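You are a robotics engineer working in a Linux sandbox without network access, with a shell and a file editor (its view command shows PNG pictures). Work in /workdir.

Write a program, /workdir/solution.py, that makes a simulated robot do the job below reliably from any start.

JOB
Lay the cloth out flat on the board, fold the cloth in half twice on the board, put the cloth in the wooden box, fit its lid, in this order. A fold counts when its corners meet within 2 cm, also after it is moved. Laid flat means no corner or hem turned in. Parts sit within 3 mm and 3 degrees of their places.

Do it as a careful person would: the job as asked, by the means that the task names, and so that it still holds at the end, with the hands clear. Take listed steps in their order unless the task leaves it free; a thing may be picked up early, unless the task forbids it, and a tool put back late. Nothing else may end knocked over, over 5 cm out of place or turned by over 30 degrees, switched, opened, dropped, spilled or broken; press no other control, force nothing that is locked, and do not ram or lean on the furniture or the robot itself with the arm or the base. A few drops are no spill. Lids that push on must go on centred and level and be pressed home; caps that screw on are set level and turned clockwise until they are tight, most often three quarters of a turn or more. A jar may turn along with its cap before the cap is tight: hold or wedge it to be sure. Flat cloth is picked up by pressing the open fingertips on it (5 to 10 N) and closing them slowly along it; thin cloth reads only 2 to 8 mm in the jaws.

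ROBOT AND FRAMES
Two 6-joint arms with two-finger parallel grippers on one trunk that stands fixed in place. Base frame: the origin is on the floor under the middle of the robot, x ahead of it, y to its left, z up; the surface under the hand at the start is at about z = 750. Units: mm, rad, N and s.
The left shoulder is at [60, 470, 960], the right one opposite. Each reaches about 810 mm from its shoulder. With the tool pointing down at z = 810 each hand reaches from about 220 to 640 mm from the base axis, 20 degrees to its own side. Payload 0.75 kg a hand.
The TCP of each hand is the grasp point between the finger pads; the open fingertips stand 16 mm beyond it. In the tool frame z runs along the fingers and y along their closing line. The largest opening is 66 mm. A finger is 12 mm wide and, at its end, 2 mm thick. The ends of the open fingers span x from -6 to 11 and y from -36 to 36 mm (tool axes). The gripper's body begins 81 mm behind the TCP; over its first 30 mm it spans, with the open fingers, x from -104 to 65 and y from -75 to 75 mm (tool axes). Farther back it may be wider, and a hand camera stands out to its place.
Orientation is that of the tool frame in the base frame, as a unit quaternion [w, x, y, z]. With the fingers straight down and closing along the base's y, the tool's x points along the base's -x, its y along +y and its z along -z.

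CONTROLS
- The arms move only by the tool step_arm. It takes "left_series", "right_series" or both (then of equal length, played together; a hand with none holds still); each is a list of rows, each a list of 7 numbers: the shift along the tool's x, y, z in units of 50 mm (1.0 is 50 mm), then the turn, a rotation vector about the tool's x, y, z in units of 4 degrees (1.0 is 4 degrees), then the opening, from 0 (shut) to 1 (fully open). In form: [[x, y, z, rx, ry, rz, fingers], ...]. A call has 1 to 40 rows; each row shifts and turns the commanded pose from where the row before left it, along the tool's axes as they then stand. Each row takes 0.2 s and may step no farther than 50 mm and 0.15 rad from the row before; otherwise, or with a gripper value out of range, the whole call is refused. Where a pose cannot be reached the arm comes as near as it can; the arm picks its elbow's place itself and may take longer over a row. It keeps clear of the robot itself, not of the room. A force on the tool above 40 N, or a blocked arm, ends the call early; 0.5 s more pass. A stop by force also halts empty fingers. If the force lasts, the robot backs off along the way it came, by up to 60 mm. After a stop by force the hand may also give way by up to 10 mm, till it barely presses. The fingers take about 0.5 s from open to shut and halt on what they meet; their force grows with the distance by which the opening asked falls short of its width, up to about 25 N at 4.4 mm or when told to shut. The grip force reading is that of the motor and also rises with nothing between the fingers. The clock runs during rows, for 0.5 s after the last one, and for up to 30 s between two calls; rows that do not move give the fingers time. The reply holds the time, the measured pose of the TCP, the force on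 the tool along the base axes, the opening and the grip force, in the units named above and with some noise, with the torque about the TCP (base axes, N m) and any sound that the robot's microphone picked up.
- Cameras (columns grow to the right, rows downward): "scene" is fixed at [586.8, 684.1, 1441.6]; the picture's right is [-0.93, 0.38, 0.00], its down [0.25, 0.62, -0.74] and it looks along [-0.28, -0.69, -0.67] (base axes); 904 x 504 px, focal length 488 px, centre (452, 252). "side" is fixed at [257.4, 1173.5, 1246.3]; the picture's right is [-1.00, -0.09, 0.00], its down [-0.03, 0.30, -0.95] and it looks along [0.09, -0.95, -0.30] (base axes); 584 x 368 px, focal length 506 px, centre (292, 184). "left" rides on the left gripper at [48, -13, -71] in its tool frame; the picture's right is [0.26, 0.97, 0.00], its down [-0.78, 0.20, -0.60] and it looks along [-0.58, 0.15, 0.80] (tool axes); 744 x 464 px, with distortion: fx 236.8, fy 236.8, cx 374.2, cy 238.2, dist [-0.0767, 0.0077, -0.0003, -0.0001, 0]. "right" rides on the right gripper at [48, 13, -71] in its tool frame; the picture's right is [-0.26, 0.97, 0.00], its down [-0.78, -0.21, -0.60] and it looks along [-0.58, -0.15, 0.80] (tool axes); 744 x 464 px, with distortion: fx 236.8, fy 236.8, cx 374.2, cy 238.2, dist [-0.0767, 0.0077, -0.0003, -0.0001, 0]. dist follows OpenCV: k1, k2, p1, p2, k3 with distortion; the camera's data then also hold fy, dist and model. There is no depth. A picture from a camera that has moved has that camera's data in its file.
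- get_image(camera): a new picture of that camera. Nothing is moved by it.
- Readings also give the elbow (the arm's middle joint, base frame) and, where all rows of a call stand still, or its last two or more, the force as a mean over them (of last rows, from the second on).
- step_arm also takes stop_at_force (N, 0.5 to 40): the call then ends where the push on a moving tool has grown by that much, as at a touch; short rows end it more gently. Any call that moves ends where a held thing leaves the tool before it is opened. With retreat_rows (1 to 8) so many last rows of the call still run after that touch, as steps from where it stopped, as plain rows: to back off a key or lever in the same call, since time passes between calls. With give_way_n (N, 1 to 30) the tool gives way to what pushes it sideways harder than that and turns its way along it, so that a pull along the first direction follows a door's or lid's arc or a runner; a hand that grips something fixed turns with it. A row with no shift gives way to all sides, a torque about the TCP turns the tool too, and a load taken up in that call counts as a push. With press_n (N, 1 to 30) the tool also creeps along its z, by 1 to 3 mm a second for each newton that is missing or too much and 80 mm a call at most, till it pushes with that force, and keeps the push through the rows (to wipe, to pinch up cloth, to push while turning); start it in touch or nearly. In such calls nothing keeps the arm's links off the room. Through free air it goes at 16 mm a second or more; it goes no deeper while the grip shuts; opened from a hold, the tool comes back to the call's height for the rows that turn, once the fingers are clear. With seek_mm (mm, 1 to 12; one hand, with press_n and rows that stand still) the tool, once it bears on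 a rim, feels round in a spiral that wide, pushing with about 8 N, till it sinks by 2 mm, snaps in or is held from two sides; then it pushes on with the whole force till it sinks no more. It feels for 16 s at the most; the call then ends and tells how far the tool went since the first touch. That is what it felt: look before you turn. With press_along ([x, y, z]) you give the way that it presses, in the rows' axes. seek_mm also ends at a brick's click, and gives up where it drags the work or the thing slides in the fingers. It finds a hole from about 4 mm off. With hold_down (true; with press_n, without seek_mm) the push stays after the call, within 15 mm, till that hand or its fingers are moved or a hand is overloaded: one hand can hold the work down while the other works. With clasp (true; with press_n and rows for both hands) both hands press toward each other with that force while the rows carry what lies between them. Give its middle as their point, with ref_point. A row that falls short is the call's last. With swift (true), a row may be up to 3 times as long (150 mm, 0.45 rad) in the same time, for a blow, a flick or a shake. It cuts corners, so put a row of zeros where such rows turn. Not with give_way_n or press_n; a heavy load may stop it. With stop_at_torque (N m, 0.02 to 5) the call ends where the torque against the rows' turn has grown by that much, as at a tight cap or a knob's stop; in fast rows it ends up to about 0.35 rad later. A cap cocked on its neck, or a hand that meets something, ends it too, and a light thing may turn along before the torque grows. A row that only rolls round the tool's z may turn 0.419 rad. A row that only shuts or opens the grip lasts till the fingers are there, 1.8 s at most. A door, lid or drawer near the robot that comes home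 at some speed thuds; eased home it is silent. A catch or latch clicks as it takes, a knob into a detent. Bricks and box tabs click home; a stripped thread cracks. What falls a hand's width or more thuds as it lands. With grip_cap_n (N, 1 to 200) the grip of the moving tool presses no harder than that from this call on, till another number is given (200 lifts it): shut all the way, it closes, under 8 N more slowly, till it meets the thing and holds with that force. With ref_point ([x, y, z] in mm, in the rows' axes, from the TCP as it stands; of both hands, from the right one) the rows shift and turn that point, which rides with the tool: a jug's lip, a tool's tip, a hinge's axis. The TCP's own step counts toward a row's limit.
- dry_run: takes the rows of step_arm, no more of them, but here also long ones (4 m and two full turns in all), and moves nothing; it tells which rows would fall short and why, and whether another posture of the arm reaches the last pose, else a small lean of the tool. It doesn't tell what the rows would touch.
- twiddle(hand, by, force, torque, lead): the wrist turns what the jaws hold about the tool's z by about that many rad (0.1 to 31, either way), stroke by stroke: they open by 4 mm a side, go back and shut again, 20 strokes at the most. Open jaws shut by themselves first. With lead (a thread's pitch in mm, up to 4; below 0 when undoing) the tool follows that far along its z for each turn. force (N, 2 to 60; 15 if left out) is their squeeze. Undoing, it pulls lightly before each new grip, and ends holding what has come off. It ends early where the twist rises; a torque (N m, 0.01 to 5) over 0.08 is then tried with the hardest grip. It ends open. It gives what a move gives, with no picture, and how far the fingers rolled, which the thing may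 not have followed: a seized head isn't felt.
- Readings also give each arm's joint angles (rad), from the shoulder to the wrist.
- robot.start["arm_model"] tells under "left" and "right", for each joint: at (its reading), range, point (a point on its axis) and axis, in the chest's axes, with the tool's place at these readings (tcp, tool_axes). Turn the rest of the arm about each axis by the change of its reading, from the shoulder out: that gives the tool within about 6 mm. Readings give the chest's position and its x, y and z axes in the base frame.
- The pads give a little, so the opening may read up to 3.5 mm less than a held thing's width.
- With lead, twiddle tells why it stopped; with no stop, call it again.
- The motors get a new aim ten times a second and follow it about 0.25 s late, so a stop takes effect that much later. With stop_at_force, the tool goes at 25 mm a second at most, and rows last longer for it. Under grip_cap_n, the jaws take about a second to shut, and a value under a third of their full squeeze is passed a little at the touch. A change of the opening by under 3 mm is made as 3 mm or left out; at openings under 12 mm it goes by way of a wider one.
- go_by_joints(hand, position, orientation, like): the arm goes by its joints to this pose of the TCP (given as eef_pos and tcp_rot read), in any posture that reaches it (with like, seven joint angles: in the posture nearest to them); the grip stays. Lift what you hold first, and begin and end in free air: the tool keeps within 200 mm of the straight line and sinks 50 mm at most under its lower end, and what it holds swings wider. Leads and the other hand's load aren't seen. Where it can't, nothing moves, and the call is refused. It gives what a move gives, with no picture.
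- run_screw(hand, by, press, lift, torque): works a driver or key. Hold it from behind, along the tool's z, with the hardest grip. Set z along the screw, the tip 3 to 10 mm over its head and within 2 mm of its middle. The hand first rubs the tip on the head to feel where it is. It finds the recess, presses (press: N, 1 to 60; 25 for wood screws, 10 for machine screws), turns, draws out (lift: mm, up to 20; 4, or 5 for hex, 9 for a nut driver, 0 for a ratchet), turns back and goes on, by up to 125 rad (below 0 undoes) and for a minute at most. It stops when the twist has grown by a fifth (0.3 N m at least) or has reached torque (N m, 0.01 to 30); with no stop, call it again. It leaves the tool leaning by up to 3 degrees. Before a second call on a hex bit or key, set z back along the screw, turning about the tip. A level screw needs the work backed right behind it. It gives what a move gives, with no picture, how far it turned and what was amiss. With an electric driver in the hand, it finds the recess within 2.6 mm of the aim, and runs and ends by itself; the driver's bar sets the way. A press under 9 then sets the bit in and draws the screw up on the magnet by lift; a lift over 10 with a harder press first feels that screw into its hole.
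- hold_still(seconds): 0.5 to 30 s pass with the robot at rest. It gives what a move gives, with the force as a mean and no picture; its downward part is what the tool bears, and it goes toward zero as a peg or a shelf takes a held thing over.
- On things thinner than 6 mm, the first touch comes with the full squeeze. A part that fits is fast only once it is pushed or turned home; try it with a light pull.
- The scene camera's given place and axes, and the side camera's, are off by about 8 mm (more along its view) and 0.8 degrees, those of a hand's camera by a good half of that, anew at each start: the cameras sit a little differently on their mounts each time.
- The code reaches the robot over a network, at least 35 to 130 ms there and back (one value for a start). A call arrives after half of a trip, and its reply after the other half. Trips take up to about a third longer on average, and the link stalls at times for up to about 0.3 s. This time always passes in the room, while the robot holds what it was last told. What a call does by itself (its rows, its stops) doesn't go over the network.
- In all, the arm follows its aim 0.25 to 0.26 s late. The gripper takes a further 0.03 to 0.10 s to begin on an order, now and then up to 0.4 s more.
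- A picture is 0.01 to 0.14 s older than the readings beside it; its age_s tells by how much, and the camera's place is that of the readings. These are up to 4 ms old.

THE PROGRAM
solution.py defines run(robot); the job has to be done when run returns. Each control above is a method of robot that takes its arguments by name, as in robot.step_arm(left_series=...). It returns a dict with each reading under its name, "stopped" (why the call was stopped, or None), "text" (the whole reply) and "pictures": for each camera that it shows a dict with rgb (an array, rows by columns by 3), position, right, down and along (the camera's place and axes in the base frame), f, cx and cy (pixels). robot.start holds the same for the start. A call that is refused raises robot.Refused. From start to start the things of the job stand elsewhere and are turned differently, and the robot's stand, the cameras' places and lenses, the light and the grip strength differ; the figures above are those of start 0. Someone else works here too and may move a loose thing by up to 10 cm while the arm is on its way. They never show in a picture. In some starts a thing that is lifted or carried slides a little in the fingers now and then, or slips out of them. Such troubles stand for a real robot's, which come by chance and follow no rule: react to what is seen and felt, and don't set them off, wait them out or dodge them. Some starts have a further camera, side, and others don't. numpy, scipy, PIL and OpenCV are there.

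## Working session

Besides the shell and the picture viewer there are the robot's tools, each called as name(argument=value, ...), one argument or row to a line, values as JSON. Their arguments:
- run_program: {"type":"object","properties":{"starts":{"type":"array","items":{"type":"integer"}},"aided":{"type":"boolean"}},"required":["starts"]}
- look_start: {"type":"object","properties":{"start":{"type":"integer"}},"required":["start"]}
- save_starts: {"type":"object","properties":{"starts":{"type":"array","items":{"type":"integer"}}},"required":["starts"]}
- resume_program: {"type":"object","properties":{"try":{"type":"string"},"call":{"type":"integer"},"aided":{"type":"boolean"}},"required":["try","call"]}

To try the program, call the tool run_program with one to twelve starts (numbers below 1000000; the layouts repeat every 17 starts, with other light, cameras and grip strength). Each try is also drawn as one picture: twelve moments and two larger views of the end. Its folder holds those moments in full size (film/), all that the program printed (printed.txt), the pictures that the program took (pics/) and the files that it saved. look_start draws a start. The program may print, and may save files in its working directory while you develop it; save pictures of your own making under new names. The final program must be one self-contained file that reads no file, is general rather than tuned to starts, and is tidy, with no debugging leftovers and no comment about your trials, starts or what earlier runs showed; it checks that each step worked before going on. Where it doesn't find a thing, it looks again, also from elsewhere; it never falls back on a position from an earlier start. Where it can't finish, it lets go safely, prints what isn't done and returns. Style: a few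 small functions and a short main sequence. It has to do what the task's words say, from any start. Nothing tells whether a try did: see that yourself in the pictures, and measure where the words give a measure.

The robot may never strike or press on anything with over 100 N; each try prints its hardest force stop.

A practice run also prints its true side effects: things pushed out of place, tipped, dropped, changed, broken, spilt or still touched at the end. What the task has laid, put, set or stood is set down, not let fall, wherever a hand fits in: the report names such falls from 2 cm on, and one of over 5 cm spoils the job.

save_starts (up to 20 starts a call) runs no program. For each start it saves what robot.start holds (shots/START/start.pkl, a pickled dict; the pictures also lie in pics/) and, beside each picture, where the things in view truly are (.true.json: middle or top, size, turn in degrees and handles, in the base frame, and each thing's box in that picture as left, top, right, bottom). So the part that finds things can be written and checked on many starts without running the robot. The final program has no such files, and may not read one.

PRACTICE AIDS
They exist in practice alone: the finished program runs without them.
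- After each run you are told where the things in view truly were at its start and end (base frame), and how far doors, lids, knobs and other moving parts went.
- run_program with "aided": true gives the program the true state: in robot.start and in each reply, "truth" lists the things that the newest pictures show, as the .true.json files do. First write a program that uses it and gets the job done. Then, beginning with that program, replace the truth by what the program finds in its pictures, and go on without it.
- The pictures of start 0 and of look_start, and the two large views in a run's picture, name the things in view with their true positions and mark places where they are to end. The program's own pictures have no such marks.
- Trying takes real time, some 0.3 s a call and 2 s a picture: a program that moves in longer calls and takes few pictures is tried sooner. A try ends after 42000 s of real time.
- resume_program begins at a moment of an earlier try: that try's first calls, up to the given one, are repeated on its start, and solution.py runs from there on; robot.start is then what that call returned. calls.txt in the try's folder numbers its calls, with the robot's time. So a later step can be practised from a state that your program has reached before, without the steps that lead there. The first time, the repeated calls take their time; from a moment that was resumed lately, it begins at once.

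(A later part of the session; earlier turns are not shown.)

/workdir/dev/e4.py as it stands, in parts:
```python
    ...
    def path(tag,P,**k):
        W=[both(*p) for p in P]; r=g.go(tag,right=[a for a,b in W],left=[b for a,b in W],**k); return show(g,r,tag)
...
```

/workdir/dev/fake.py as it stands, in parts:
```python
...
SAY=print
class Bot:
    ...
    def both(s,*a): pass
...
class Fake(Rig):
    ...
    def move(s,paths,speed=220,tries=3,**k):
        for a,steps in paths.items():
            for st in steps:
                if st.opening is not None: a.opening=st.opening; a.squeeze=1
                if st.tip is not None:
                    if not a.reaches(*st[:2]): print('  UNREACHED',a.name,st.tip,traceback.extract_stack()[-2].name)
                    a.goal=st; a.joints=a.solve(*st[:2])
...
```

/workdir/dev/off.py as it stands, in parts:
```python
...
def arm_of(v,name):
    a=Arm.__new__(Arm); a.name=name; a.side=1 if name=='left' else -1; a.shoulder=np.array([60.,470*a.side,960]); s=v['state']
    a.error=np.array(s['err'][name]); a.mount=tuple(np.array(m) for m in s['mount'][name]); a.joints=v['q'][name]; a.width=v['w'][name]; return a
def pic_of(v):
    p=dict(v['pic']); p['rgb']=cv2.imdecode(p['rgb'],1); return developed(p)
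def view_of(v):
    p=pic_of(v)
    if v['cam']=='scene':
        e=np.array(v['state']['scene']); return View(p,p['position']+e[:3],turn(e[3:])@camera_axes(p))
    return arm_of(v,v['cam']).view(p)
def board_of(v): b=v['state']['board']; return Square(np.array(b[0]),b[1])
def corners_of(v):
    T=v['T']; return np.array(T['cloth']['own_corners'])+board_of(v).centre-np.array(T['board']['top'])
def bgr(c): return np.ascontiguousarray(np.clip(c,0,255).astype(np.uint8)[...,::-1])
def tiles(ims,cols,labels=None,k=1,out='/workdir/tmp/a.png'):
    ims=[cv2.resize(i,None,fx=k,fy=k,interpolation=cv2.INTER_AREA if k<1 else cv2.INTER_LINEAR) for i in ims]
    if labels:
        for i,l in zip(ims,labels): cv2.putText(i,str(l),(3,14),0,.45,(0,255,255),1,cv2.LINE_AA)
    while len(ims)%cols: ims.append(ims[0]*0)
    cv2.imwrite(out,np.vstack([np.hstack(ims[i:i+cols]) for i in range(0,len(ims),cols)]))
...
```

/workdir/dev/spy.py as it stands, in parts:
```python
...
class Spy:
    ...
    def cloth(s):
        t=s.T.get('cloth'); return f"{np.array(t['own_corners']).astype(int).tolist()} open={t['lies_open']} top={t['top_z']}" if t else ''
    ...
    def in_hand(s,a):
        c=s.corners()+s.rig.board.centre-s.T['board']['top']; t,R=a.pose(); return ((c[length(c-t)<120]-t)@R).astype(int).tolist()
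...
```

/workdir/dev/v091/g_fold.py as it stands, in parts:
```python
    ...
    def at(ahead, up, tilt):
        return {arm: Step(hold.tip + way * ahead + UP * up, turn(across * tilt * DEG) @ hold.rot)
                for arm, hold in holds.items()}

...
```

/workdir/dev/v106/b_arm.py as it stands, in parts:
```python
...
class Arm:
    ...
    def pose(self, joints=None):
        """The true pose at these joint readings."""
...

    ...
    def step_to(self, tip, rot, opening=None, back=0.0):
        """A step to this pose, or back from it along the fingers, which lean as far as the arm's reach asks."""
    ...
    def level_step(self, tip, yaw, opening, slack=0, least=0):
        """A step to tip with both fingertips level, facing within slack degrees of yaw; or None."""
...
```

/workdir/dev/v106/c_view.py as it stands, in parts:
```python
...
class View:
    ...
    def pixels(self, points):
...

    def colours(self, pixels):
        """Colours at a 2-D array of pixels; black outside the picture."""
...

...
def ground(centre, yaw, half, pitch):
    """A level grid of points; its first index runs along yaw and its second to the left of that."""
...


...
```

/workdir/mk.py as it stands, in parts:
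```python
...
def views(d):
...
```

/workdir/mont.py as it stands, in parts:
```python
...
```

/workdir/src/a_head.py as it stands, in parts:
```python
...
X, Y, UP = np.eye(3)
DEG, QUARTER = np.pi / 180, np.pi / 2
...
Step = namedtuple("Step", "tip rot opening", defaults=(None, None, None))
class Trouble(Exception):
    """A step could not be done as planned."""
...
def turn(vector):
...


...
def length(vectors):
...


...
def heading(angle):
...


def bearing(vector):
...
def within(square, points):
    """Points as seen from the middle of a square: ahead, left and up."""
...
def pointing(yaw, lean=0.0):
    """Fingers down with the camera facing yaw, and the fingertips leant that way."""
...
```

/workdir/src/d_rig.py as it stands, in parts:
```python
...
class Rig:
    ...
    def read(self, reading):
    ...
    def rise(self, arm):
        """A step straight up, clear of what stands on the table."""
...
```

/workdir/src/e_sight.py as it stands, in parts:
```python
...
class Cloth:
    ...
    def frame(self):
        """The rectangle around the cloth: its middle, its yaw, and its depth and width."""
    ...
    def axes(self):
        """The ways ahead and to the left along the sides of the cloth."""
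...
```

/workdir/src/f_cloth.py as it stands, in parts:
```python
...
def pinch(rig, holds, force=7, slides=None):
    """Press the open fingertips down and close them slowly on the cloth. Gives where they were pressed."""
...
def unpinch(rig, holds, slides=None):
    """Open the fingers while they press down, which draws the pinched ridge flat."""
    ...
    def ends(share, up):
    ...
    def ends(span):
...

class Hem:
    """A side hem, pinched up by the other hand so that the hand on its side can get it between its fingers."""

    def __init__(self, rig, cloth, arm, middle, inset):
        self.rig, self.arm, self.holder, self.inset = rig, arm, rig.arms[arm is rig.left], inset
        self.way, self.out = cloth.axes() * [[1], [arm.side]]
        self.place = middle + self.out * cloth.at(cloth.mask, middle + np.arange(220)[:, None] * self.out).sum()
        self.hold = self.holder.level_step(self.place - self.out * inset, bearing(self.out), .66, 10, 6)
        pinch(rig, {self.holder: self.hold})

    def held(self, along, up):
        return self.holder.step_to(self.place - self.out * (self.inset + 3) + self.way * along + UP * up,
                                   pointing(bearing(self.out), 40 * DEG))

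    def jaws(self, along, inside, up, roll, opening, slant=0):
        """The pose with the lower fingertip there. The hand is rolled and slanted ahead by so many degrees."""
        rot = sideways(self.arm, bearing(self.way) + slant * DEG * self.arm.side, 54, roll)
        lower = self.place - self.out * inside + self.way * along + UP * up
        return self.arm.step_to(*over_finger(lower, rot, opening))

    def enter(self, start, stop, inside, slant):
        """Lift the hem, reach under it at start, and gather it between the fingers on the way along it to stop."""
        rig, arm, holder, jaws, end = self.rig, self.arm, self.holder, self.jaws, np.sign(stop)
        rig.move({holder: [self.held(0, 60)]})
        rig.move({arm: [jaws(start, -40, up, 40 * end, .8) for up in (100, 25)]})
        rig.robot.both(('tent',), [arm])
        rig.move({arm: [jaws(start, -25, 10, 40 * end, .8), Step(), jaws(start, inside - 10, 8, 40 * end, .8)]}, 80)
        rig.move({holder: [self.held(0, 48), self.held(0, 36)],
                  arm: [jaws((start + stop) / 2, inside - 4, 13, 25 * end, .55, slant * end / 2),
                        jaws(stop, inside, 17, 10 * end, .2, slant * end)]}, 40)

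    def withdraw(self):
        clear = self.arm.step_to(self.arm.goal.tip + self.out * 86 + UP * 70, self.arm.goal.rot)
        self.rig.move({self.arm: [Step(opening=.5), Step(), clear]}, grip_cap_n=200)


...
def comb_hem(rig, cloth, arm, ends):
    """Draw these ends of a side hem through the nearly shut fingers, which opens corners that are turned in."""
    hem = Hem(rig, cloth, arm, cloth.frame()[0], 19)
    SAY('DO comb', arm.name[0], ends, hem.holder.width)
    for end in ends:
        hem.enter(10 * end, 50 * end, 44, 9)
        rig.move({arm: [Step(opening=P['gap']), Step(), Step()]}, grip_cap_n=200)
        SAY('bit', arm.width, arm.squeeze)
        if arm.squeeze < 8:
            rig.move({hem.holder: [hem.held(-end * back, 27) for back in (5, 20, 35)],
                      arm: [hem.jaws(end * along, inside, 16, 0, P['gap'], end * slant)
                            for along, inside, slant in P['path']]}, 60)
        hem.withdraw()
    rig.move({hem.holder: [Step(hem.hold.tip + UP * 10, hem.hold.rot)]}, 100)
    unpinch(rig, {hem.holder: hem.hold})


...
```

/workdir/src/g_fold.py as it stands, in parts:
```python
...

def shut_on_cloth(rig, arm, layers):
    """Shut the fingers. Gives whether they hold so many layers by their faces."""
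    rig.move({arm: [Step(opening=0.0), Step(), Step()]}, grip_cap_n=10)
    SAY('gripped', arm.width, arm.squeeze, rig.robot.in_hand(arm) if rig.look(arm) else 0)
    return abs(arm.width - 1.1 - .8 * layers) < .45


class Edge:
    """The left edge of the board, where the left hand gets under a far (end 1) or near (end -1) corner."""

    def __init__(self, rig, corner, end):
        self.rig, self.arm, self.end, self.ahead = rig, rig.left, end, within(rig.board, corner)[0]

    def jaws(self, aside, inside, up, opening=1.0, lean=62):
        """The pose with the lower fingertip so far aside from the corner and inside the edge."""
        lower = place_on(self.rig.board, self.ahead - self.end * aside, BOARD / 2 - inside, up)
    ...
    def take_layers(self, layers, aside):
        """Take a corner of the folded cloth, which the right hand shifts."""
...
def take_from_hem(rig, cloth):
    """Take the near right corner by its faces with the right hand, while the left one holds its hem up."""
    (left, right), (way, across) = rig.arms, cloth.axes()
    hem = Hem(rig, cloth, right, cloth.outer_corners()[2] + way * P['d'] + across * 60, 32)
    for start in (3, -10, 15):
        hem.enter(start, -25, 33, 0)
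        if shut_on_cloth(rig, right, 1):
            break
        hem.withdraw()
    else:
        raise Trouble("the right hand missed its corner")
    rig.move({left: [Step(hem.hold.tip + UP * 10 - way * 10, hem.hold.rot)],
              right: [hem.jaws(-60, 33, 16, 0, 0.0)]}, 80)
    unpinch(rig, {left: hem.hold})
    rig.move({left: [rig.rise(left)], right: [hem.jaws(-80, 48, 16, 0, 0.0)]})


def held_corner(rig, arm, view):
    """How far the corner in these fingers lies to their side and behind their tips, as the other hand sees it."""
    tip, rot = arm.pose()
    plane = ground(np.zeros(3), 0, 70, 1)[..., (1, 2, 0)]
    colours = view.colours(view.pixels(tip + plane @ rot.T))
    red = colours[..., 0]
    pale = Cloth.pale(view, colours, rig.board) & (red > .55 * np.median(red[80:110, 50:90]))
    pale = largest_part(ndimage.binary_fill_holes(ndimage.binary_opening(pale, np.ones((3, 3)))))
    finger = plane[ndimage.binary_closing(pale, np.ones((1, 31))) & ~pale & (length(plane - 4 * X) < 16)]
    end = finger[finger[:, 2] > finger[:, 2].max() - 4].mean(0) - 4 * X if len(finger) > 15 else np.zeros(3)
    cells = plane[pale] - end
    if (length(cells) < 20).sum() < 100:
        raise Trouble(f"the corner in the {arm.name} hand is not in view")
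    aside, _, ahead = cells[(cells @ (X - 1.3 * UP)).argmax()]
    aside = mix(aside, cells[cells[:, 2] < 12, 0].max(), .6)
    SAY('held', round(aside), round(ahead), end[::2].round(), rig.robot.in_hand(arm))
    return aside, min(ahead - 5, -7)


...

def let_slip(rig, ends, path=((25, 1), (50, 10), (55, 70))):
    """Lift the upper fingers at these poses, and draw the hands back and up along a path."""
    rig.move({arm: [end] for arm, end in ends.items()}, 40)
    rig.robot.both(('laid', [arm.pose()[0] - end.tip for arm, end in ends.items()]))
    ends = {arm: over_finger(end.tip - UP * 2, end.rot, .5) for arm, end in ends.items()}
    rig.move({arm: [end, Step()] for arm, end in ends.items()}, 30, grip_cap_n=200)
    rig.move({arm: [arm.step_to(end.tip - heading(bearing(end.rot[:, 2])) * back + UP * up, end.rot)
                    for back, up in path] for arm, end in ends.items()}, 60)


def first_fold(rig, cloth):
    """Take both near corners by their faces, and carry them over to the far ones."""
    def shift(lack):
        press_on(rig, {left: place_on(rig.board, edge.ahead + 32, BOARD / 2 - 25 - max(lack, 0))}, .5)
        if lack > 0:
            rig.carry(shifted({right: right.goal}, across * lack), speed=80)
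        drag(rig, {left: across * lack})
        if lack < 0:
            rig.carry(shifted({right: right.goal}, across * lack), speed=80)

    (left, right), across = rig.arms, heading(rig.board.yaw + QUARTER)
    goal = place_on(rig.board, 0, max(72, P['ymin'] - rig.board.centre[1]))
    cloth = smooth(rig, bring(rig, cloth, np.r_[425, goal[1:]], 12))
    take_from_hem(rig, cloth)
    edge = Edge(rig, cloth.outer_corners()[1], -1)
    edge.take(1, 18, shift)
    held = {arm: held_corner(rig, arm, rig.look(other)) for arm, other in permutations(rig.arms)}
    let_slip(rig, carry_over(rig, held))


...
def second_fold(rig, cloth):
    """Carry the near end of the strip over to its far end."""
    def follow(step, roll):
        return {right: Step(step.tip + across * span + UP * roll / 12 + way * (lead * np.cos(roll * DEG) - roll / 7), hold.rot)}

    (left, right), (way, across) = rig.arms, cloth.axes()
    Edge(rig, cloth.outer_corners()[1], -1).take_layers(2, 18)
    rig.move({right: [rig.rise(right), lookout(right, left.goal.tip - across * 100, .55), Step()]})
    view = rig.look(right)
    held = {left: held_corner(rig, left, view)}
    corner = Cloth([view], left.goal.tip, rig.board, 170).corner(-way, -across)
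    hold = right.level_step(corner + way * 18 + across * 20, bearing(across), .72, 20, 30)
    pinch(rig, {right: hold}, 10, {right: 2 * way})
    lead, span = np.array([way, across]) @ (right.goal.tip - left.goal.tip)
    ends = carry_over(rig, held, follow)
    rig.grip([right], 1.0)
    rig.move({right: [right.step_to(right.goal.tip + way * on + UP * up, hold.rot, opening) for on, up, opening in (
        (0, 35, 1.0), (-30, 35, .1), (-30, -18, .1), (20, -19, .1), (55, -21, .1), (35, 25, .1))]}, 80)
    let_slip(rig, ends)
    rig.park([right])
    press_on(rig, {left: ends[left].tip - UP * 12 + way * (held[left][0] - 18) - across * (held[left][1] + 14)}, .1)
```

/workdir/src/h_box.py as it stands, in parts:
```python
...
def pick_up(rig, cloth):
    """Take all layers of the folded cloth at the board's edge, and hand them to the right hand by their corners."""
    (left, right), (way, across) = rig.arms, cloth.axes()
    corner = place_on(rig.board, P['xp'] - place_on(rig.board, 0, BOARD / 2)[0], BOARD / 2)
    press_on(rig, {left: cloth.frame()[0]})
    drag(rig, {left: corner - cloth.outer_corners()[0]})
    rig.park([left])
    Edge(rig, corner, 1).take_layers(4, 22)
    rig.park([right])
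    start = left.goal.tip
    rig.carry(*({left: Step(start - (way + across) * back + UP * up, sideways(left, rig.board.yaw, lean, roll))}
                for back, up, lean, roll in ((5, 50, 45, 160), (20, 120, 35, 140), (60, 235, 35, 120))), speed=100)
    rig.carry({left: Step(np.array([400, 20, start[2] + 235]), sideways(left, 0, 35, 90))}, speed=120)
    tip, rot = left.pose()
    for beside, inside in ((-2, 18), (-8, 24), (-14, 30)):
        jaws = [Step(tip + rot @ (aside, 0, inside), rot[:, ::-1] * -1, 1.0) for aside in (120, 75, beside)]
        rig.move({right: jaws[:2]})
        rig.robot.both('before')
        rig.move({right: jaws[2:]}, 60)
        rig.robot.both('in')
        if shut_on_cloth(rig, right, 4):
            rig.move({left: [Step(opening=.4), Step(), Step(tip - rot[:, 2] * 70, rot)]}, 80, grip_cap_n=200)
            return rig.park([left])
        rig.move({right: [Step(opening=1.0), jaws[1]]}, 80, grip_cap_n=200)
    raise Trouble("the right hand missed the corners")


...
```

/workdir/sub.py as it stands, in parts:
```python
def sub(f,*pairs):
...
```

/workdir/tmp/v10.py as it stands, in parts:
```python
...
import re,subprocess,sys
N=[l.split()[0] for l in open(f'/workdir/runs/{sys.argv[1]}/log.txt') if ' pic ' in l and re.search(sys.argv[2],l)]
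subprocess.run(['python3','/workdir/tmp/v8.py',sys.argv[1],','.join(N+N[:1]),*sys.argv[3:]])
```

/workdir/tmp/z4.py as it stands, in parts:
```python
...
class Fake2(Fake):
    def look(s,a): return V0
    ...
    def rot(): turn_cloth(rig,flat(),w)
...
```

View /workdir/tmp/a.png

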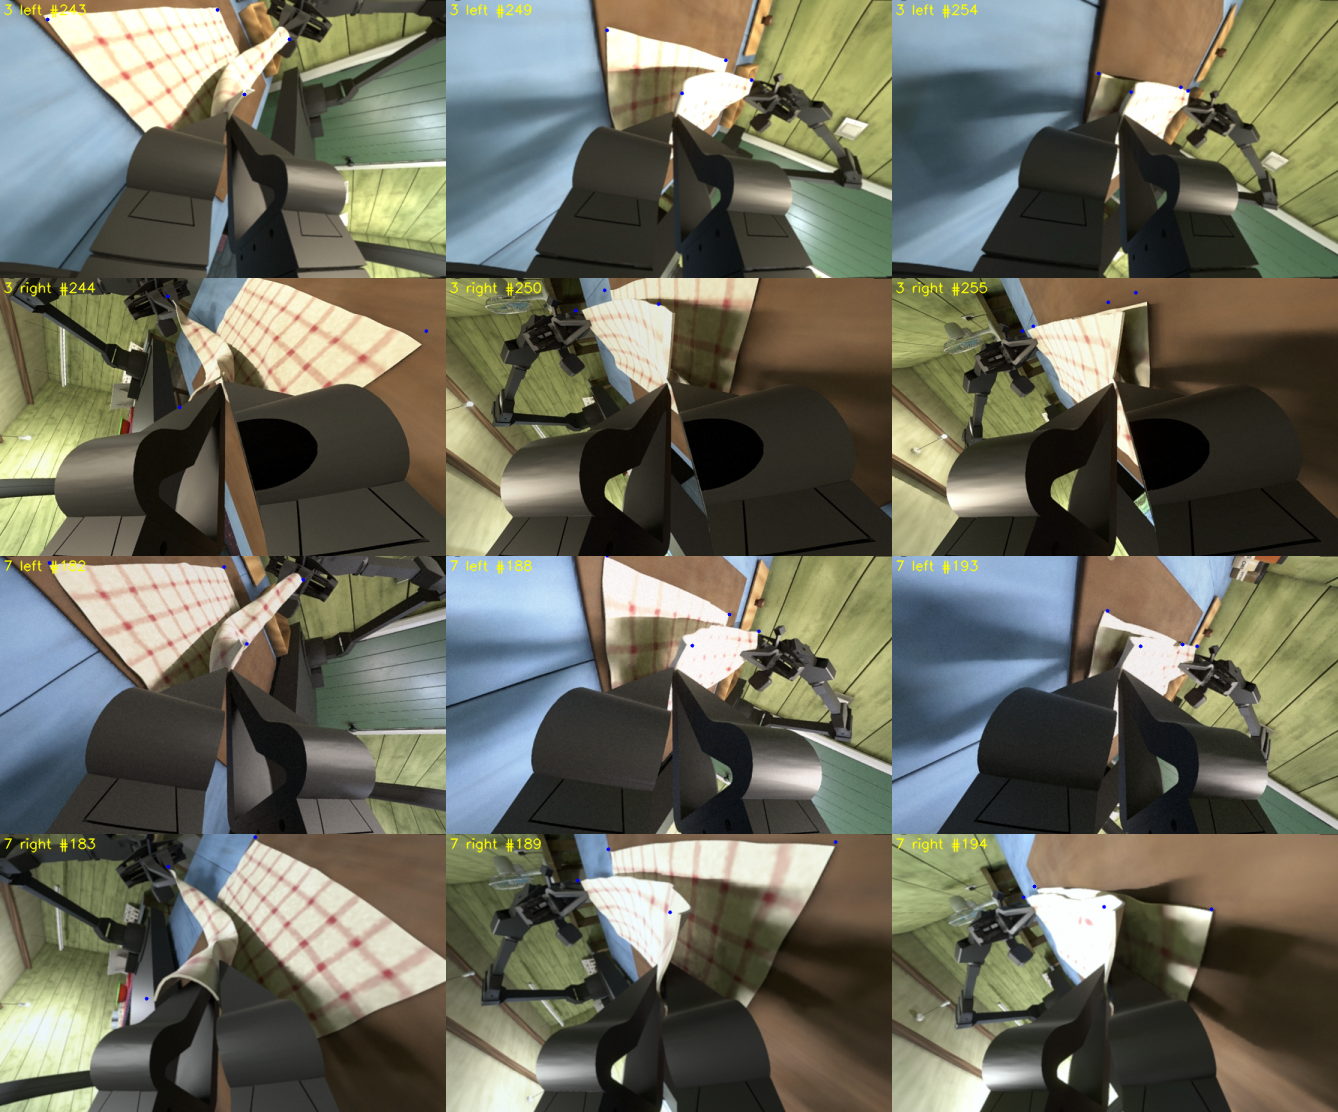

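```bash
cd /workdir && cat > tmp/e5.py <<'E'
"""e5.py RUN starts fold cam: rectified held-corner pictures (cam looks at the other hand)"""
exec(open('/workdir/dev/off.py').read())
class R: pass
ims=[];L=[]
for run in sys.argv[1].split(','):
 for d in sorted(glob.glob(f'runs/{run}_*')):
  s=d.split('start')[1]
  if sys.argv[2]!='all' and s not in sys.argv[2].split(','): continue
  for cam in sys.argv[4].split(','):
    for v in [v for v in mk.views(d[5:]) if v['where'].endswith(sys.argv[3]+'/look') and v['cam']==cam]:
        arm=arm_of(v,'left' if cam=='right' else 'right'); W=view_of(v); tip,rot=arm.pose(); rig=R(); rig.board=board_of(v); rig.robot=R()
        c=corners_of(v); T=(c[length(c-tip)<120]-tip)@rot; rig.robot.in_hand=lambda a:T.round().tolist(); SAY=lambda *a:print(s,cam,*a)
        try: a,b=held_corner(rig,arm,W)
        except Trouble as t: print(t); a=b=0
        im=cv2.resize(bgr(W.colours(W.pixels(tip+ground(np.zeros(3),0,70,1)[...,(1,2,0)]@rot.T))),None,fx=1.7,fy=1.7)
        f=lambda x,z:(int((x+70)*1.7),int((z+70)*1.7))
        for t in T: cv2.circle(im,f(t[0],t[2]),2,(255,0,0),-1)
        cv2.circle(im,f(a,b),4,(0,255,0),1); cv2.circle(im,f(0,0),2,(0,0,255),-1)
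        ims.append(im); L.append(f"{s} {cam} #{v['n']}")
tiles(ims,6,L,1)
E
python tmp/e5.py 110 all second_fold right
```

```text
14 right held 18 -6 [-3. -2.] [[10.0, -3.0, -20.0], [5.0, -1.0, -17.0]]
2 right held 31 1 [-1. -4.] [[30.0, -1.0, 1.0], [12.0, -2.0, -28.0]]
3 right held 19 -10 [-0.  2.] [[10.0, 1.0, -30.0], [11.0, -3.0, -29.0]]
5 right held 4 -28 [ 4. -3.] [[5.0, -1.0, -30.0], [4.0, -3.0, -31.0]]
6 right held 19 -9 [1. 6.] [[12.0, -6.0, -21.0], [2.0, -4.0, -18.0]]
7 right held 19 -13 [-0. -3.] [[12.0, -1.0, -27.0], [13.0, -4.0, -16.0]]
9 right held 18 -10 [-4. -3.] [[7.0, -2.0, -26.0], [11.0, -4.0, -24.0]]
```

View /workdir/tmp/a.png

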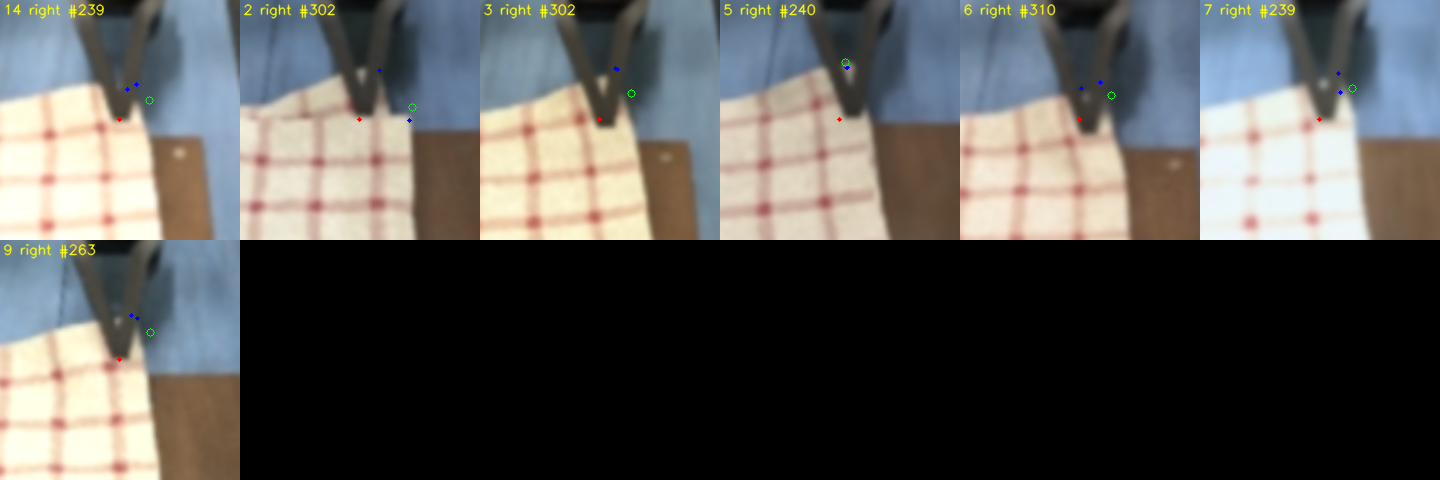

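```bash
cd /workdir && python tmp/e5.py 107,110 all first_fold left,right | sed 's/\.0//g' | tr '\n' ';'
```

```text
1 left held 32 -17 [-4.  6.] [[27, -6, -24]];1 right held 23 -1 [ 4. -6.] [[23, -7, -6]];10 left held 32 -34 [-5. -4.] [[27, 7, -36]];10 right held 28 0 [4. 6.] [[27, -2, -3]];12 left held 32 -7 [-9.  1.] [[28, -7, -13]];12 right held 24 0 [0. 0.] [[16, -6, -3]];15 left held 26 -19 [-9.  2.] [[21, -10, -21]];15 right held 27 1 [ 9. -9.] [[30, -2, -7]];5 left held 29 -38 [-6.  1.] [[19, -1, -45]];5 right held 24 -2 [5. 1.] [[24, -6, -3]];7 left held 32 -14 [-5.  3.] [[27, 2, -17]];7 right held 18 -7 [5. 3.] [[11, -5, -11]];8 left held 30 -35 [-4. -9.] [[21, 3, -42]];8 right held 29 4 [5. 4.] [[26, 4, -6]];11 left held 27 -82 [ 6. 13.] [[44, -2, -45]];11 right held 24 -5 [3. 5.] [[20, -4, -4]];14 left held 32 -12 [ 1. -5.] [[39, -23, -10]];14 right held 26 -3 [-1.  2.] [[23, -1, -7]];2 left held 36 -63 [ 1. 13.] [[53, -12, -43]];2 right held 24 -5 [ 5. 13.] [[21, -1, -6]];3 left held 46 -4 [-8.  5.] [[37, -7, -5]];3 right held 25 -7 [ 8. 10.] [[26, -2, -7]];5 left held 42 -23 [-4.  2.] [[37, -18, -40]];5 right held 26 -5 [ 3. -5.] [[26, -3, -5]];6 left held 21 -13 [-5. -1.] [[22, -20, 2]];6 right held 23 -8 [4. 1.] [[20, -7, -9]];7 left held 43 -44 [-6.  8.] [[40, -19, -32]];7 right held 29 0 [0. 0.] [[22, -0, -4]];9 left held 30 -28 [ 3. -3.] [[34, -26, -39]];9 right held 28 0 [-4. -1.] [[24, -0, -5]];
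```

View /workdir/tmp/a.png

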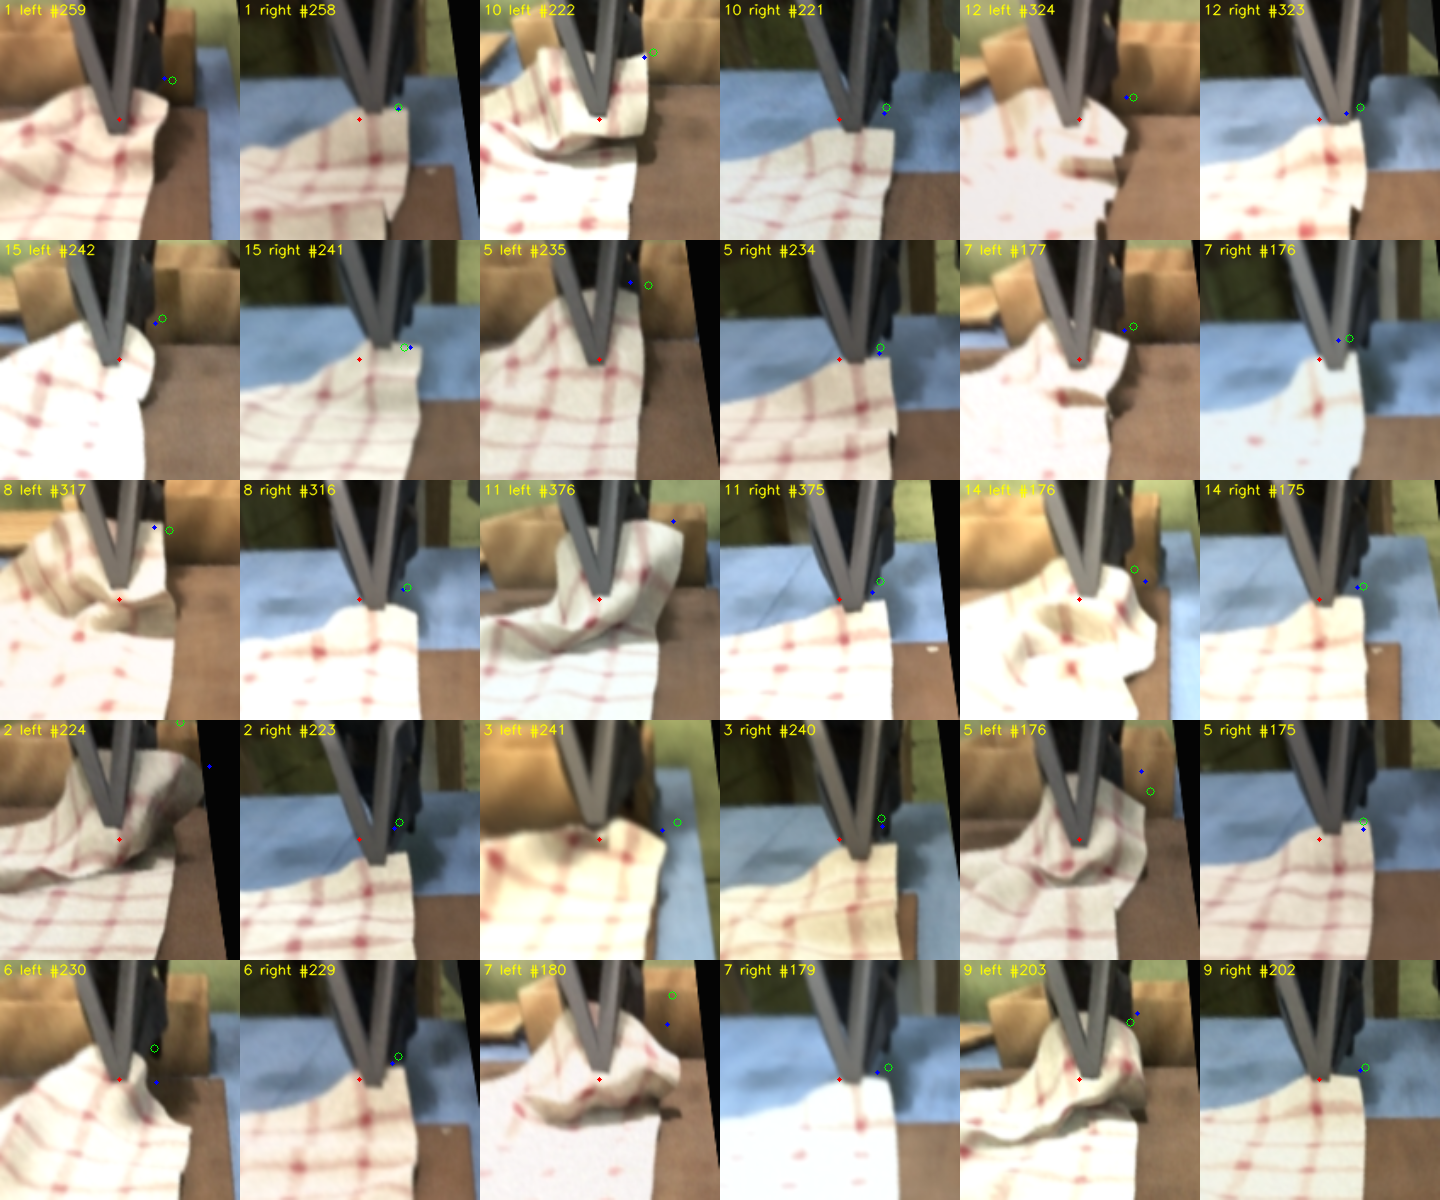

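```bash
cd /workdir && cat > tmp/e6.py <<'E'
"""e6.py RUN: when did box/lid move"""
exec(open('/workdir/dev/off.py').read())
for d in sorted(glob.glob(f'runs/{sys.argv[1]}_*')):
    last={}
    for v in mk.views(d[5:]):
        for k,t in v['T'].items():
            if k in('cloth','board') or 'put_lid' in v['where']: continue
            p=np.array(t.get('middle',t.get('top',[0,0,0])),float)
            if k in last and length(p-last[k][0])>1.5: print(d[5:],k,(p-last[k][0]).round(),last[k][1],'->',v['n'],v['where'][-50:],board_of(v).centre.round())
            last[k]=p,(v['n'],v['where'][-40:])
E
python tmp/e6.py 110; python tmp/e6.py 107
```

```text
110_start14 cloth box [-1. -4.  0.] (190, 'first_fold/let_slip/both/look') -> 191 first_fold/let_slip/both/scene [446. -93. 754.]
110_start14 cloth box [ -8. -17.   0.] (191, 'first_fold/let_slip/both/scene') -> 196 check_fold/find_cloth/survey/look [446. -93. 754.]
110_start3 cloth box [ 0. -4.  0.] (256, 'first_fold/let_slip/both/scene') -> 261 check_fold/find_cloth/survey/look [ 456. -143.  750.]
110_start6 cloth box [-3. -8.  0.] (245, 'first_fold/let_slip/both/scene') -> 250 check_fold/find_cloth/survey/look [441. -95. 755.]
```

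```bash
cd /workdir
./lg 110_start14 187 194 | cut -c1-200; ./lg 110_start3 257 259 | cut -c1-200; python - <<'E'
exec(open('/workdir/dev/off.py').read())
for s in (14,3,6,7,5,9):
    v=next(v for v in mk.views(f'110_start{s}') if 'cloth box' in v['T']); B=board_of(v)
    print(s,B.centre,B.yaw/DEG,[(k,within(B,np.array(t.get('middle',t.get('top')))).round(),t.get('turn_deg')) for k,t in v['T'].items() if k not in('cloth','board')])
E
```

```text
187 first_fold/carry_over/carry t=337.3 
 l [481.5 76.7 781.6] e=[0. -0.8 1.3] F=[-5.8, 2.9, 2.5] w=1.8 g=10.7 lean=-1 tilt=53.7 face=176
 r [436.5 -203.3 788.4] e=[2.1 4. 8.1] F=[-7.3, 1.5, 11.6] w=1.8 g=10.9 lean=0 tilt=-54.5 face=177
188 first_fold/let_slip t=338.5 
 l [488.2 77.1 775.3] e=[0.8 -0. 3. ] F=[-6.3, 1.9, 3.1] w=1.8 g=11.7 lean=-1 tilt=53.8 face=176
 r [441.1 -205. 775.7] e=[0.8 2.6 3.5] F=[-3.3, -0.4, 4.4] w=1.8 g=11.2 lean=-1 tilt=-54.1 face=179
189 pic left first_fold/let_slip/both/look
190 pic right first_fold/let_slip/both/look
191 pic scene first_fold/let_slip/both/scene
## ('laid', [array([0.8, -0. , 3. ]), array([0.8, 2.6, 3.5])]) [(1.8, array([488., 77., 775.])), (1.8, array([441., -205., 776.]))]
192 first_fold/let_slip t=340.1 
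 l [488.5 67.2 787. ] e=[1.6 -0.3 3.3] F=[-0.1, -0.2, -4.5] w=33.6 g=0.0 lean=-1 tilt=54.0 face=176
 r [442.1 -199.1 785.5] e=[1.2 -1.3 1.9] F=[0.2, -0.6, -4.4] w=33.3 g=0.0 lean=-1 tilt=-53.7 face=178
193 first_fold/let_slip t=343.0 
 l [490.3 123.4 853.9] e=[0.7 1.1 0.3] F=[7.4, -3.4, -4.8] w=33.6 g=0.1 lean=-0 tilt=53.3 face=176
 r [438.4 -253.4 854.7] e=[0.3 -0.6 1.1] F=[6.6, 2.0, -4.3] w=33.3 g=0.0 lean=-0 tilt=-54.0 face=178
194 check_fold/find_cloth/survey t=351.6 
 l [422.3 118.3 1104.7] e=[5.4 -8.2 -19.6] F=[1.8, -1.3, -2.8] w=63.6 g=0.1 lean=18 tilt=-5.0 face=-84
 r [420.7 -247.3 1102.4] e=[3.8 6.2 -21.9] F=[0.9, 0.5, -4.2] w=63.3 g=0.1 lean=19 tilt=5.0 face=83
257 first_fold/let_slip t=465.7 
 l [500.4 44.4 784.3] e=[2.7 -0.4 4.5] F=[-0.1, 0.0, -4.5] w=33.1 g=0.0 lean=-1 tilt=53.9 face=178
 r [443.6 -228.1 782.1] e=[2.8 -0.8 2.3] F=[5.0, 0.8, -5.0] w=33.1 g=0.1 lean=-1 tilt=-53.7 face=-180
258 first_fold/let_slip t=468.9 
 l [497.7 101.5 849.6] e=[-1. 1.7 -0.1] F=[7.0, -4.2, -5.0] w=33.1 g=0.1 lean=-0 tilt=53.5 face=179
 r [440.7 -283.8 850.2] e=[0.9 -1.4 0.4] F=[5.4, 1.3, -5.2] w=33.1 g=0.1 lean=-0 tilt=-53.8 face=180
259 check_fold/find_cloth/survey t=477.5 
 l [381. 63.9 1105.7] e=[5.6 -5.1 -14.8] F=[1.0, -0.9, -3.7] w=63.1 g=0.1 lean=17 tilt=-2.8 face=-75
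 r [427.8 -300. 1106.4] e=[3.3 4.6 -14.1] F=[0.9, -0.7, -4.5] w=63.1 g=0.1 lean=18 tilt=2.0 face=88Traceback (most recent call last):
  File "<stdin>", line 4, in <module>
  File "<string>", line 71, in within
TypeError: unsupported operand type(s) for -: 'NoneType' and 'float'
```

```bash
cd /workdir && cat > tmp/e7.py <<'E'
"""e7.py DIR regex: corner offsets (from their mean, lowest index first) through the log"""
import sys,re,numpy as np,itertools
np.set_printoptions(precision=0,suppress=True,linewidth=200)
h=''
for l in open(f'/workdir/runs/{sys.argv[1]}/log.txt'):
    if l[0].isdigit(): h=l.strip()
    if l.startswith('     cloth') and re.search(sys.argv[2],h):
        c=np.array(eval(l[11:l.index(']]')+2]),float); m=c.mean(0)
        print(h.split(' t=')[0][-42:],m.astype(int).tolist(),(c-m).round().astype(int).tolist(),int(max(np.linalg.norm(a-b) for a,b in itertools.combinations(c,2))))
E
python tmp/e7.py 110_start7 'pick_up|stow|^4[0-9][0-9] +look_down' | sed 's/, /,/g' | awk 'NR<60' ; grep ' pic ' runs/110_start7/log.txt | awk '$1>315{printf "%s%s ",substr($3,1,1),$1}'
```

```text
286  pick_up/press_on/press [509,147,759] [[-2,7,5],[-2,3,-1],[0,-1,-1],[5,-8,-3]] 18
287  pick_up/drag/press [420,137,758] [[-2,7,4],[-2,2,-1],[0,-1,-1],[5,-8,-3]] 17
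288  pick_up/drag/press [407,138,758] [[-2,7,4],[-2,3,-1],[0,-1,-1],[5,-8,-3]] 17
289 go_by_joints pick_up/park/anchor [407,138,758] [[-3,7,4],[-2,3,-1],[0,-1,-1],[5,-8,-3]] 18
290  pick_up/park [407,138,759] [[-3,7,5],[-2,3,-1],[0,-1,-1],[5,-8,-3]] 18
292  pick_up/take_layers/press_on/press [407,140,758] [[-2,7,4],[-2,3,-1],[0,-1,-1],[6,-8,-3]] 18
ck_up/take_layers/take/<lambda>/drag/press [414,166,760] [[-2,6,8],[-2,2,-1],[0,-2,-2],[5,-8,-6]] 21
301  pick_up/take_layers/take [411,156,785] [[-4,6,10],[-2,2,3],[0,-4,-3],[4,-5,-10]] 24
02  pick_up/take_layers/take/shut_on_cloth [411,156,785] [[-4,6,10],[-2,2,2],[1,-4,-3],[6,-5,-9]] 24
304 go_by_joints pick_up/park/anchor [411,156,784] [[-4,6,9],[-2,2,2],[1,-4,-3],[6,-5,-9]] 23
306  pick_up/carry [338,78,1029] [[-6,8,8],[-2,4,1],[0,-4,-4],[7,-8,-6]] 25
307  pick_up/carry [404,16,1031] [[-4,10,6],[-1,4,1],[0,-3,-4],[6,-11,-4]] 25
308  pick_up [404,16,1031] [[-4,10,6],[0,4,1],[0,-3,-4],[6,-11,-4]] 25
316  pick_up/shut_on_cloth [406,17,1031] [[-4,10,6],[0,4,1],[0,-3,-4],[4,-12,-4]] 25
318  pick_up [405,17,1031] [[-12,10,5],[4,4,1],[2,-3,-3],[6,-12,-3]] 29
319  pick_up/park [405,17,1030] [[-12,10,5],[4,4,0],[2,-3,-3],[6,-12,-3]] 29
320  stow/carry [218,-461,1037] [[-17,-1,2],[0,6,-1],[4,-1,-1],[13,-4,1]] 30
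323  stow/carry [343,-350,799] [[-7,14,2],[0,2,-5],[2,-4,1],[5,-12,3]] 27
324  stow/let_slip [342,-350,798] [[-6,14,2],[0,2,-5],[2,-4,0],[5,-12,3]] 27
327  stow/let_slip [337,-341,795] [[-8,12,-2],[-1,2,-6],[3,-4,2],[7,-12,5]] 29
328  stow/let_slip [345,-331,758] [[-12,11,4],[-6,2,-1],[6,-4,0],[13,-9,-2]] 32
r317 r321 s322 r325 s326 r330 r332 r334 s336 r338 r340 r342 r344 r346 r348 r350 r355 
```

```bash
cd /workdir
grep -E 'gripped|before|^## in' runs/110_start5/log.txt | tail -11 | cut -c1-200; grep ' pic ' runs/110_start5/log.txt | awk '$1>300{printf "%s%s ",substr($3,1,1),$1}'; python - <<'E'
exec(open('/workdir/dev/off.py').read())
ims=[];L=[]
for d in ('110_start5','110_start7'):
    V=[v for v in mk.views(d) if v['where'].startswith(('pick_up/both','pick_up/shut')) and v['cam']!='scene'][:5]
    for v in V[1:]: ims.append(bgr(pic_of(v)['rgb'][30:380,180:580])); L.append(f"{d[9:]} {v['cam']} {v['n']}")
tiles(ims,4,L,.85)
E
```

```text
## gripped 2.6 10.6 [[5, -1, -30], [4, -4, -31]]
## gripped 4.5 11.2 [[11, 4, -20], [9, 1, -22], [12, 0, -26], [14, -1, -21]]
## before [(4.5, array([401.,  22., 990.])), (65.9, array([ 400.,  -48., 1017.]))]
## in [(4.5, array([401.,  22., 990.])), (65.9, array([400.,  14., 973.]))]
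## gripped 3.8 11.2 [[40, 0, -16], [42, 1, -15], [46, 2, -17], [41, 4, -22]]
## before [(4.5, array([402.,  23., 990.])), (65.8, array([ 397.,  -53., 1011.]))]
## in [(4.5, array([402.,  23., 990.])), (65.8, array([400.,  15., 964.]))]
## gripped 3.4 14.2 [[45, 0, -21], [48, 2, -20], [52, 3, -22], [47, 6, -27]]
## before [(4.5, array([403.,  24., 989.])), (65.9, array([ 400.,  -58., 1005.]))]
## in [(4.5, array([403.,  24., 989.])), (65.9, array([400.,  17., 956.]))]
## gripped 3.4 11.2 [[53, 0, -29], [55, 1, -27], [59, 3, -30], [54, 6, -34]]
l307 l311 l317 r318 s319 l321 r322 s323 r325 l328 r329 s330 l332 r333 s334 r336 l339 r340 s341 l343 r344 s345 r347 
```

View /workdir/tmp/a.png

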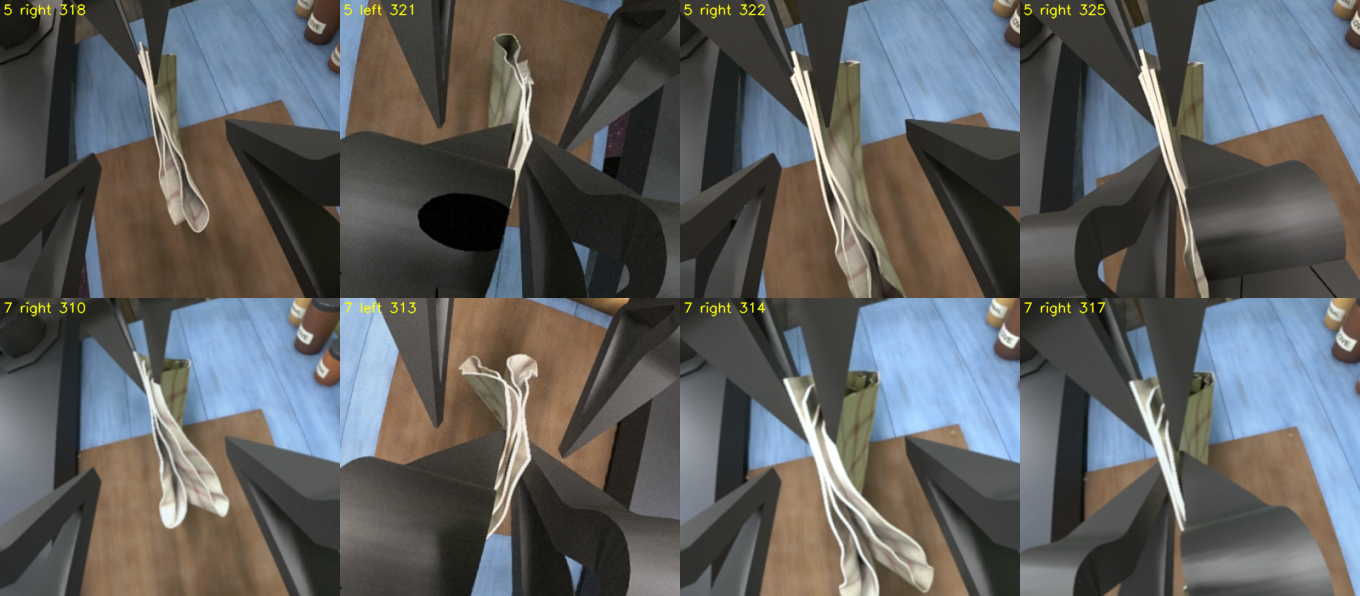

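```bash
cd /workdir
mkdir -p dev/v110 && cp src/*.py dev/v110/ && python - <<'E'
from sub import sub
sub('src/f_cloth.py',
('class Hem:','    def jaws(self, along'),'''class Hem:
    """A side hem, pinched up in its middle by the other hand, so that the hand on its side can reach under it."""

    def __init__(self, rig, cloth, arm):
        self.rig, self.arm, self.holder = rig, arm, rig.arms[arm is rig.left]
        self.way, self.out = cloth.axes() * [[1], [arm.side]]
        middle = cloth.frame()[0]
        self.place = middle + self.out * cloth.at(cloth.mask, middle + np.arange(220)[:, None] * self.out).sum()
        self.hold = self.holder.level_step(self.place - self.out * 19, bearing(self.out), .66, 10, 6)
        pinch(rig, {self.holder: self.hold})

    def held(self, along, up):
        return self.holder.step_to(self.place - self.out * 22 + self.way * along + UP * up,
                                   pointing(bearing(self.out), 40 * DEG))

''',
('    def enter(self, start','    def withdraw'),'''    def run_along(self, end, path):
        """Lift the hem, gather its far (end 1) or near (end -1) half between the fingers, and let it slide there."""
        rig, arm, holder, jaws, gap = self.rig, self.arm, self.holder, self.jaws, .045
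        rig.move({holder: [self.held(0, 60)]})
        rig.move({arm: [jaws(10 * end, -40, up, 40 * end, .8) for up in (100, 25)]})
        rig.move({arm: [jaws(10 * end, -25, 10, 40 * end, .8), Step(), jaws(10 * end, 34, 8, 40 * end, .8)]}, 80)
        rig.move({holder: [self.held(0, 48), self.held(0, 36)],
                  arm: [jaws(30 * end, 40, 13, 25 * end, .55, 4 * end), jaws(50 * end, 44, 17, 10 * end, .2, 9 * end)]}, 40)
        rig.move({arm: [Step(opening=gap), Step(), Step()]}, grip_cap_n=200)
        rig.robot.both(('bit', arm.width, arm.squeeze, rig.robot.in_hand(arm)), [arm])
        if arm.squeeze < 8:
            rig.move({holder: [self.held(-end * back, 27) for back, _, _, _ in path],
                      arm: [jaws(end * along, inside, 16, 0, gap, end * slant) for _, along, inside, slant in path]}, 60)

    def lowered(self, along=0):
        return Step(self.hold.tip + UP * 10 + self.way * along, self.hold.rot)

''',
('    hem = Hem(rig, cloth, arm, cloth.frame()[0], 19)','    unpinch(rig, {hem.holder'),'''    hem = Hem(rig, cloth, arm)
    SAY('DO comb', arm.name[0], ends, hem.holder.width)
    for end in ends:
        hem.run_along(end, ((5, 80, 46, 14), (20, 120, 46, 20), (35, 155, 46, 25)))
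        hem.withdraw()
    rig.move({hem.holder: [hem.lowered()]}, 100)
''')
sub('src/g_fold.py',
('def shut_on_cloth','class Edge'),'''def shut_on_cloth(rig, arm, fewest, most):
    """Shut the fingers. Gives whether the opening fits so many layers, held by their faces."""
    rig.move({arm: [Step(opening=0.0), Step(), Step()]}, grip_cap_n=10)
    SAY('gripped', arm.width, arm.squeeze, rig.robot.in_hand(arm) if rig.look(arm) else 0)
    return .65 + .8 * fewest < arm.width < 1.3 + 1.05 * most


''',
'shut_on_cloth(rig, arm, layers):\n                return','shut_on_cloth(rig, arm, layers, layers):\n                return',
('    (left, right), (way, across) = rig.arms, cloth.axes()\n    hem = Hem','def held_corner'),'''    (left, right), hem = rig.arms, Hem(rig, cloth, rig.right)
    for far in P['far']:
        hem.run_along(-1, ((5, 72, P['ins'][0], 9), (20, far, P['ins'][1], 9)))
        if shut_on_cloth(rig, right, 1, 1):
            break
        hem.withdraw()
    else:
        raise Trouble("the right hand missed its corner")
    rig.move({left: [hem.lowered(10)], right: [hem.jaws(-far - 10, 34, 16, 0, 0.0)]}, 80)
    unpinch(rig, {left: hem.hold})
    rig.move({left: [rig.rise(left)], right: [hem.jaws(-far - 35, 40, 16, 0, 0.0)]})


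''',
('    rig.move({arm: [arm.step_to(end.tip - heading(bearing(end.rot[:, 2]))','def first_fold'),'''    rig.move({arm: [drawn_back(arm, end, *point) for point in path] for arm, end in ends.items()}, 60)


''',
'''along a path."""
''','''along a path."""
    def drawn_back(arm, end, back, up):
        way = heading(bearing(end.rot[:, 2]))
        return arm.step_to(end.tip - way * back + UP * up, turn(np.cross(UP, way) * back * .35 * DEG) @ end.rot)

''',
'path=((25, 1), (50, 10), (55, 70))','path=((23, 0), (46, 8), (50, 70))',
'.take_layers(2, 18)','.take_layers(2, 28)')
sub('src/h_box.py','shut_on_cloth(rig, right, 4)','shut_on_cloth(rig, right, 3, 4)','take_layers(4, 22)','take_layers(4, 26)')
E
cat > dev/p.py <<'E'
P={'rounds':18,'tries':1,'until':650,'depth':27,'deep':26,'ymin':-40,'broad':.235,'xp':410,'far':(95,88,80),'ins':(42,38)}
E
cat dev/e35.py; grep -n 'take_from_hem' runs/110_start5/log.txt | head -2; grep -n 'take_from_hem' runs/110_start14/log.txt | head -1; grep -c . tmp/z4.py; grep -n "P *=" tmp/z4.py dev/fake.py; python tmp/z4.py | grep -E 'UNRE|one|two|three|Err' | head
```

```text
def run(robot):
    spy=Spy(robot); rig=attach(spy,Rig(spy))
    try:
        cloth=find_cloth(rig,work_place(rig)); spy.say('start')
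        first_fold(rig,cloth)
        cloth=find_cloth(rig,work_place(rig)); spy.say('end',spy.offsets(),cloth.sides())
    except Exception: import traceback; spy.say(traceback.format_exc()[-400:])
    print(' '*3000)
381:122  first_fold/take_from_hem/__init__/pinch/park t=248.3 
383:123  first_fold/take_from_hem/__init__/pinch t=250.9 
420:139  first_fold/take_from_hem/__init__/pinch/park t=264.7 
48
    one a hand does not reach the place that it needs ['take_from_hem:', '__init__:', 'pinch:'] 
    one a hand does not reach the place that it needs ['take_from_hem:', '__init__:', 'pinch:'] 
    one a hand does not reach the place that it needs ['take_from_hem:', '__init__:', 'pinch:'] 
    one a hand does not reach the place that it needs ['take_from_hem:', '__init__:', 'pinch:'] 
    one a hand does not reach the place that it needs ['take_from_hem:', '__init__:', 'pinch:'] 
    one a hand does not reach the place that it needs ['take_from_hem:', '__init__:', 'pinch:'] 
    one a hand does not reach the place that it needs ['take_from_hem:', '__init__:', 'pinch:'] 
    one a hand does not reach the place that it needs ['take_from_hem:', '__init__:', 'pinch:'] 
    one a hand does not reach the place that it needs ['take_from_hem:', '__init__:', 'pinch:'] 
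    one a hand does not reach the place that it needs ['take_from_hem:', '__init__:', 'pinch:'] 
```

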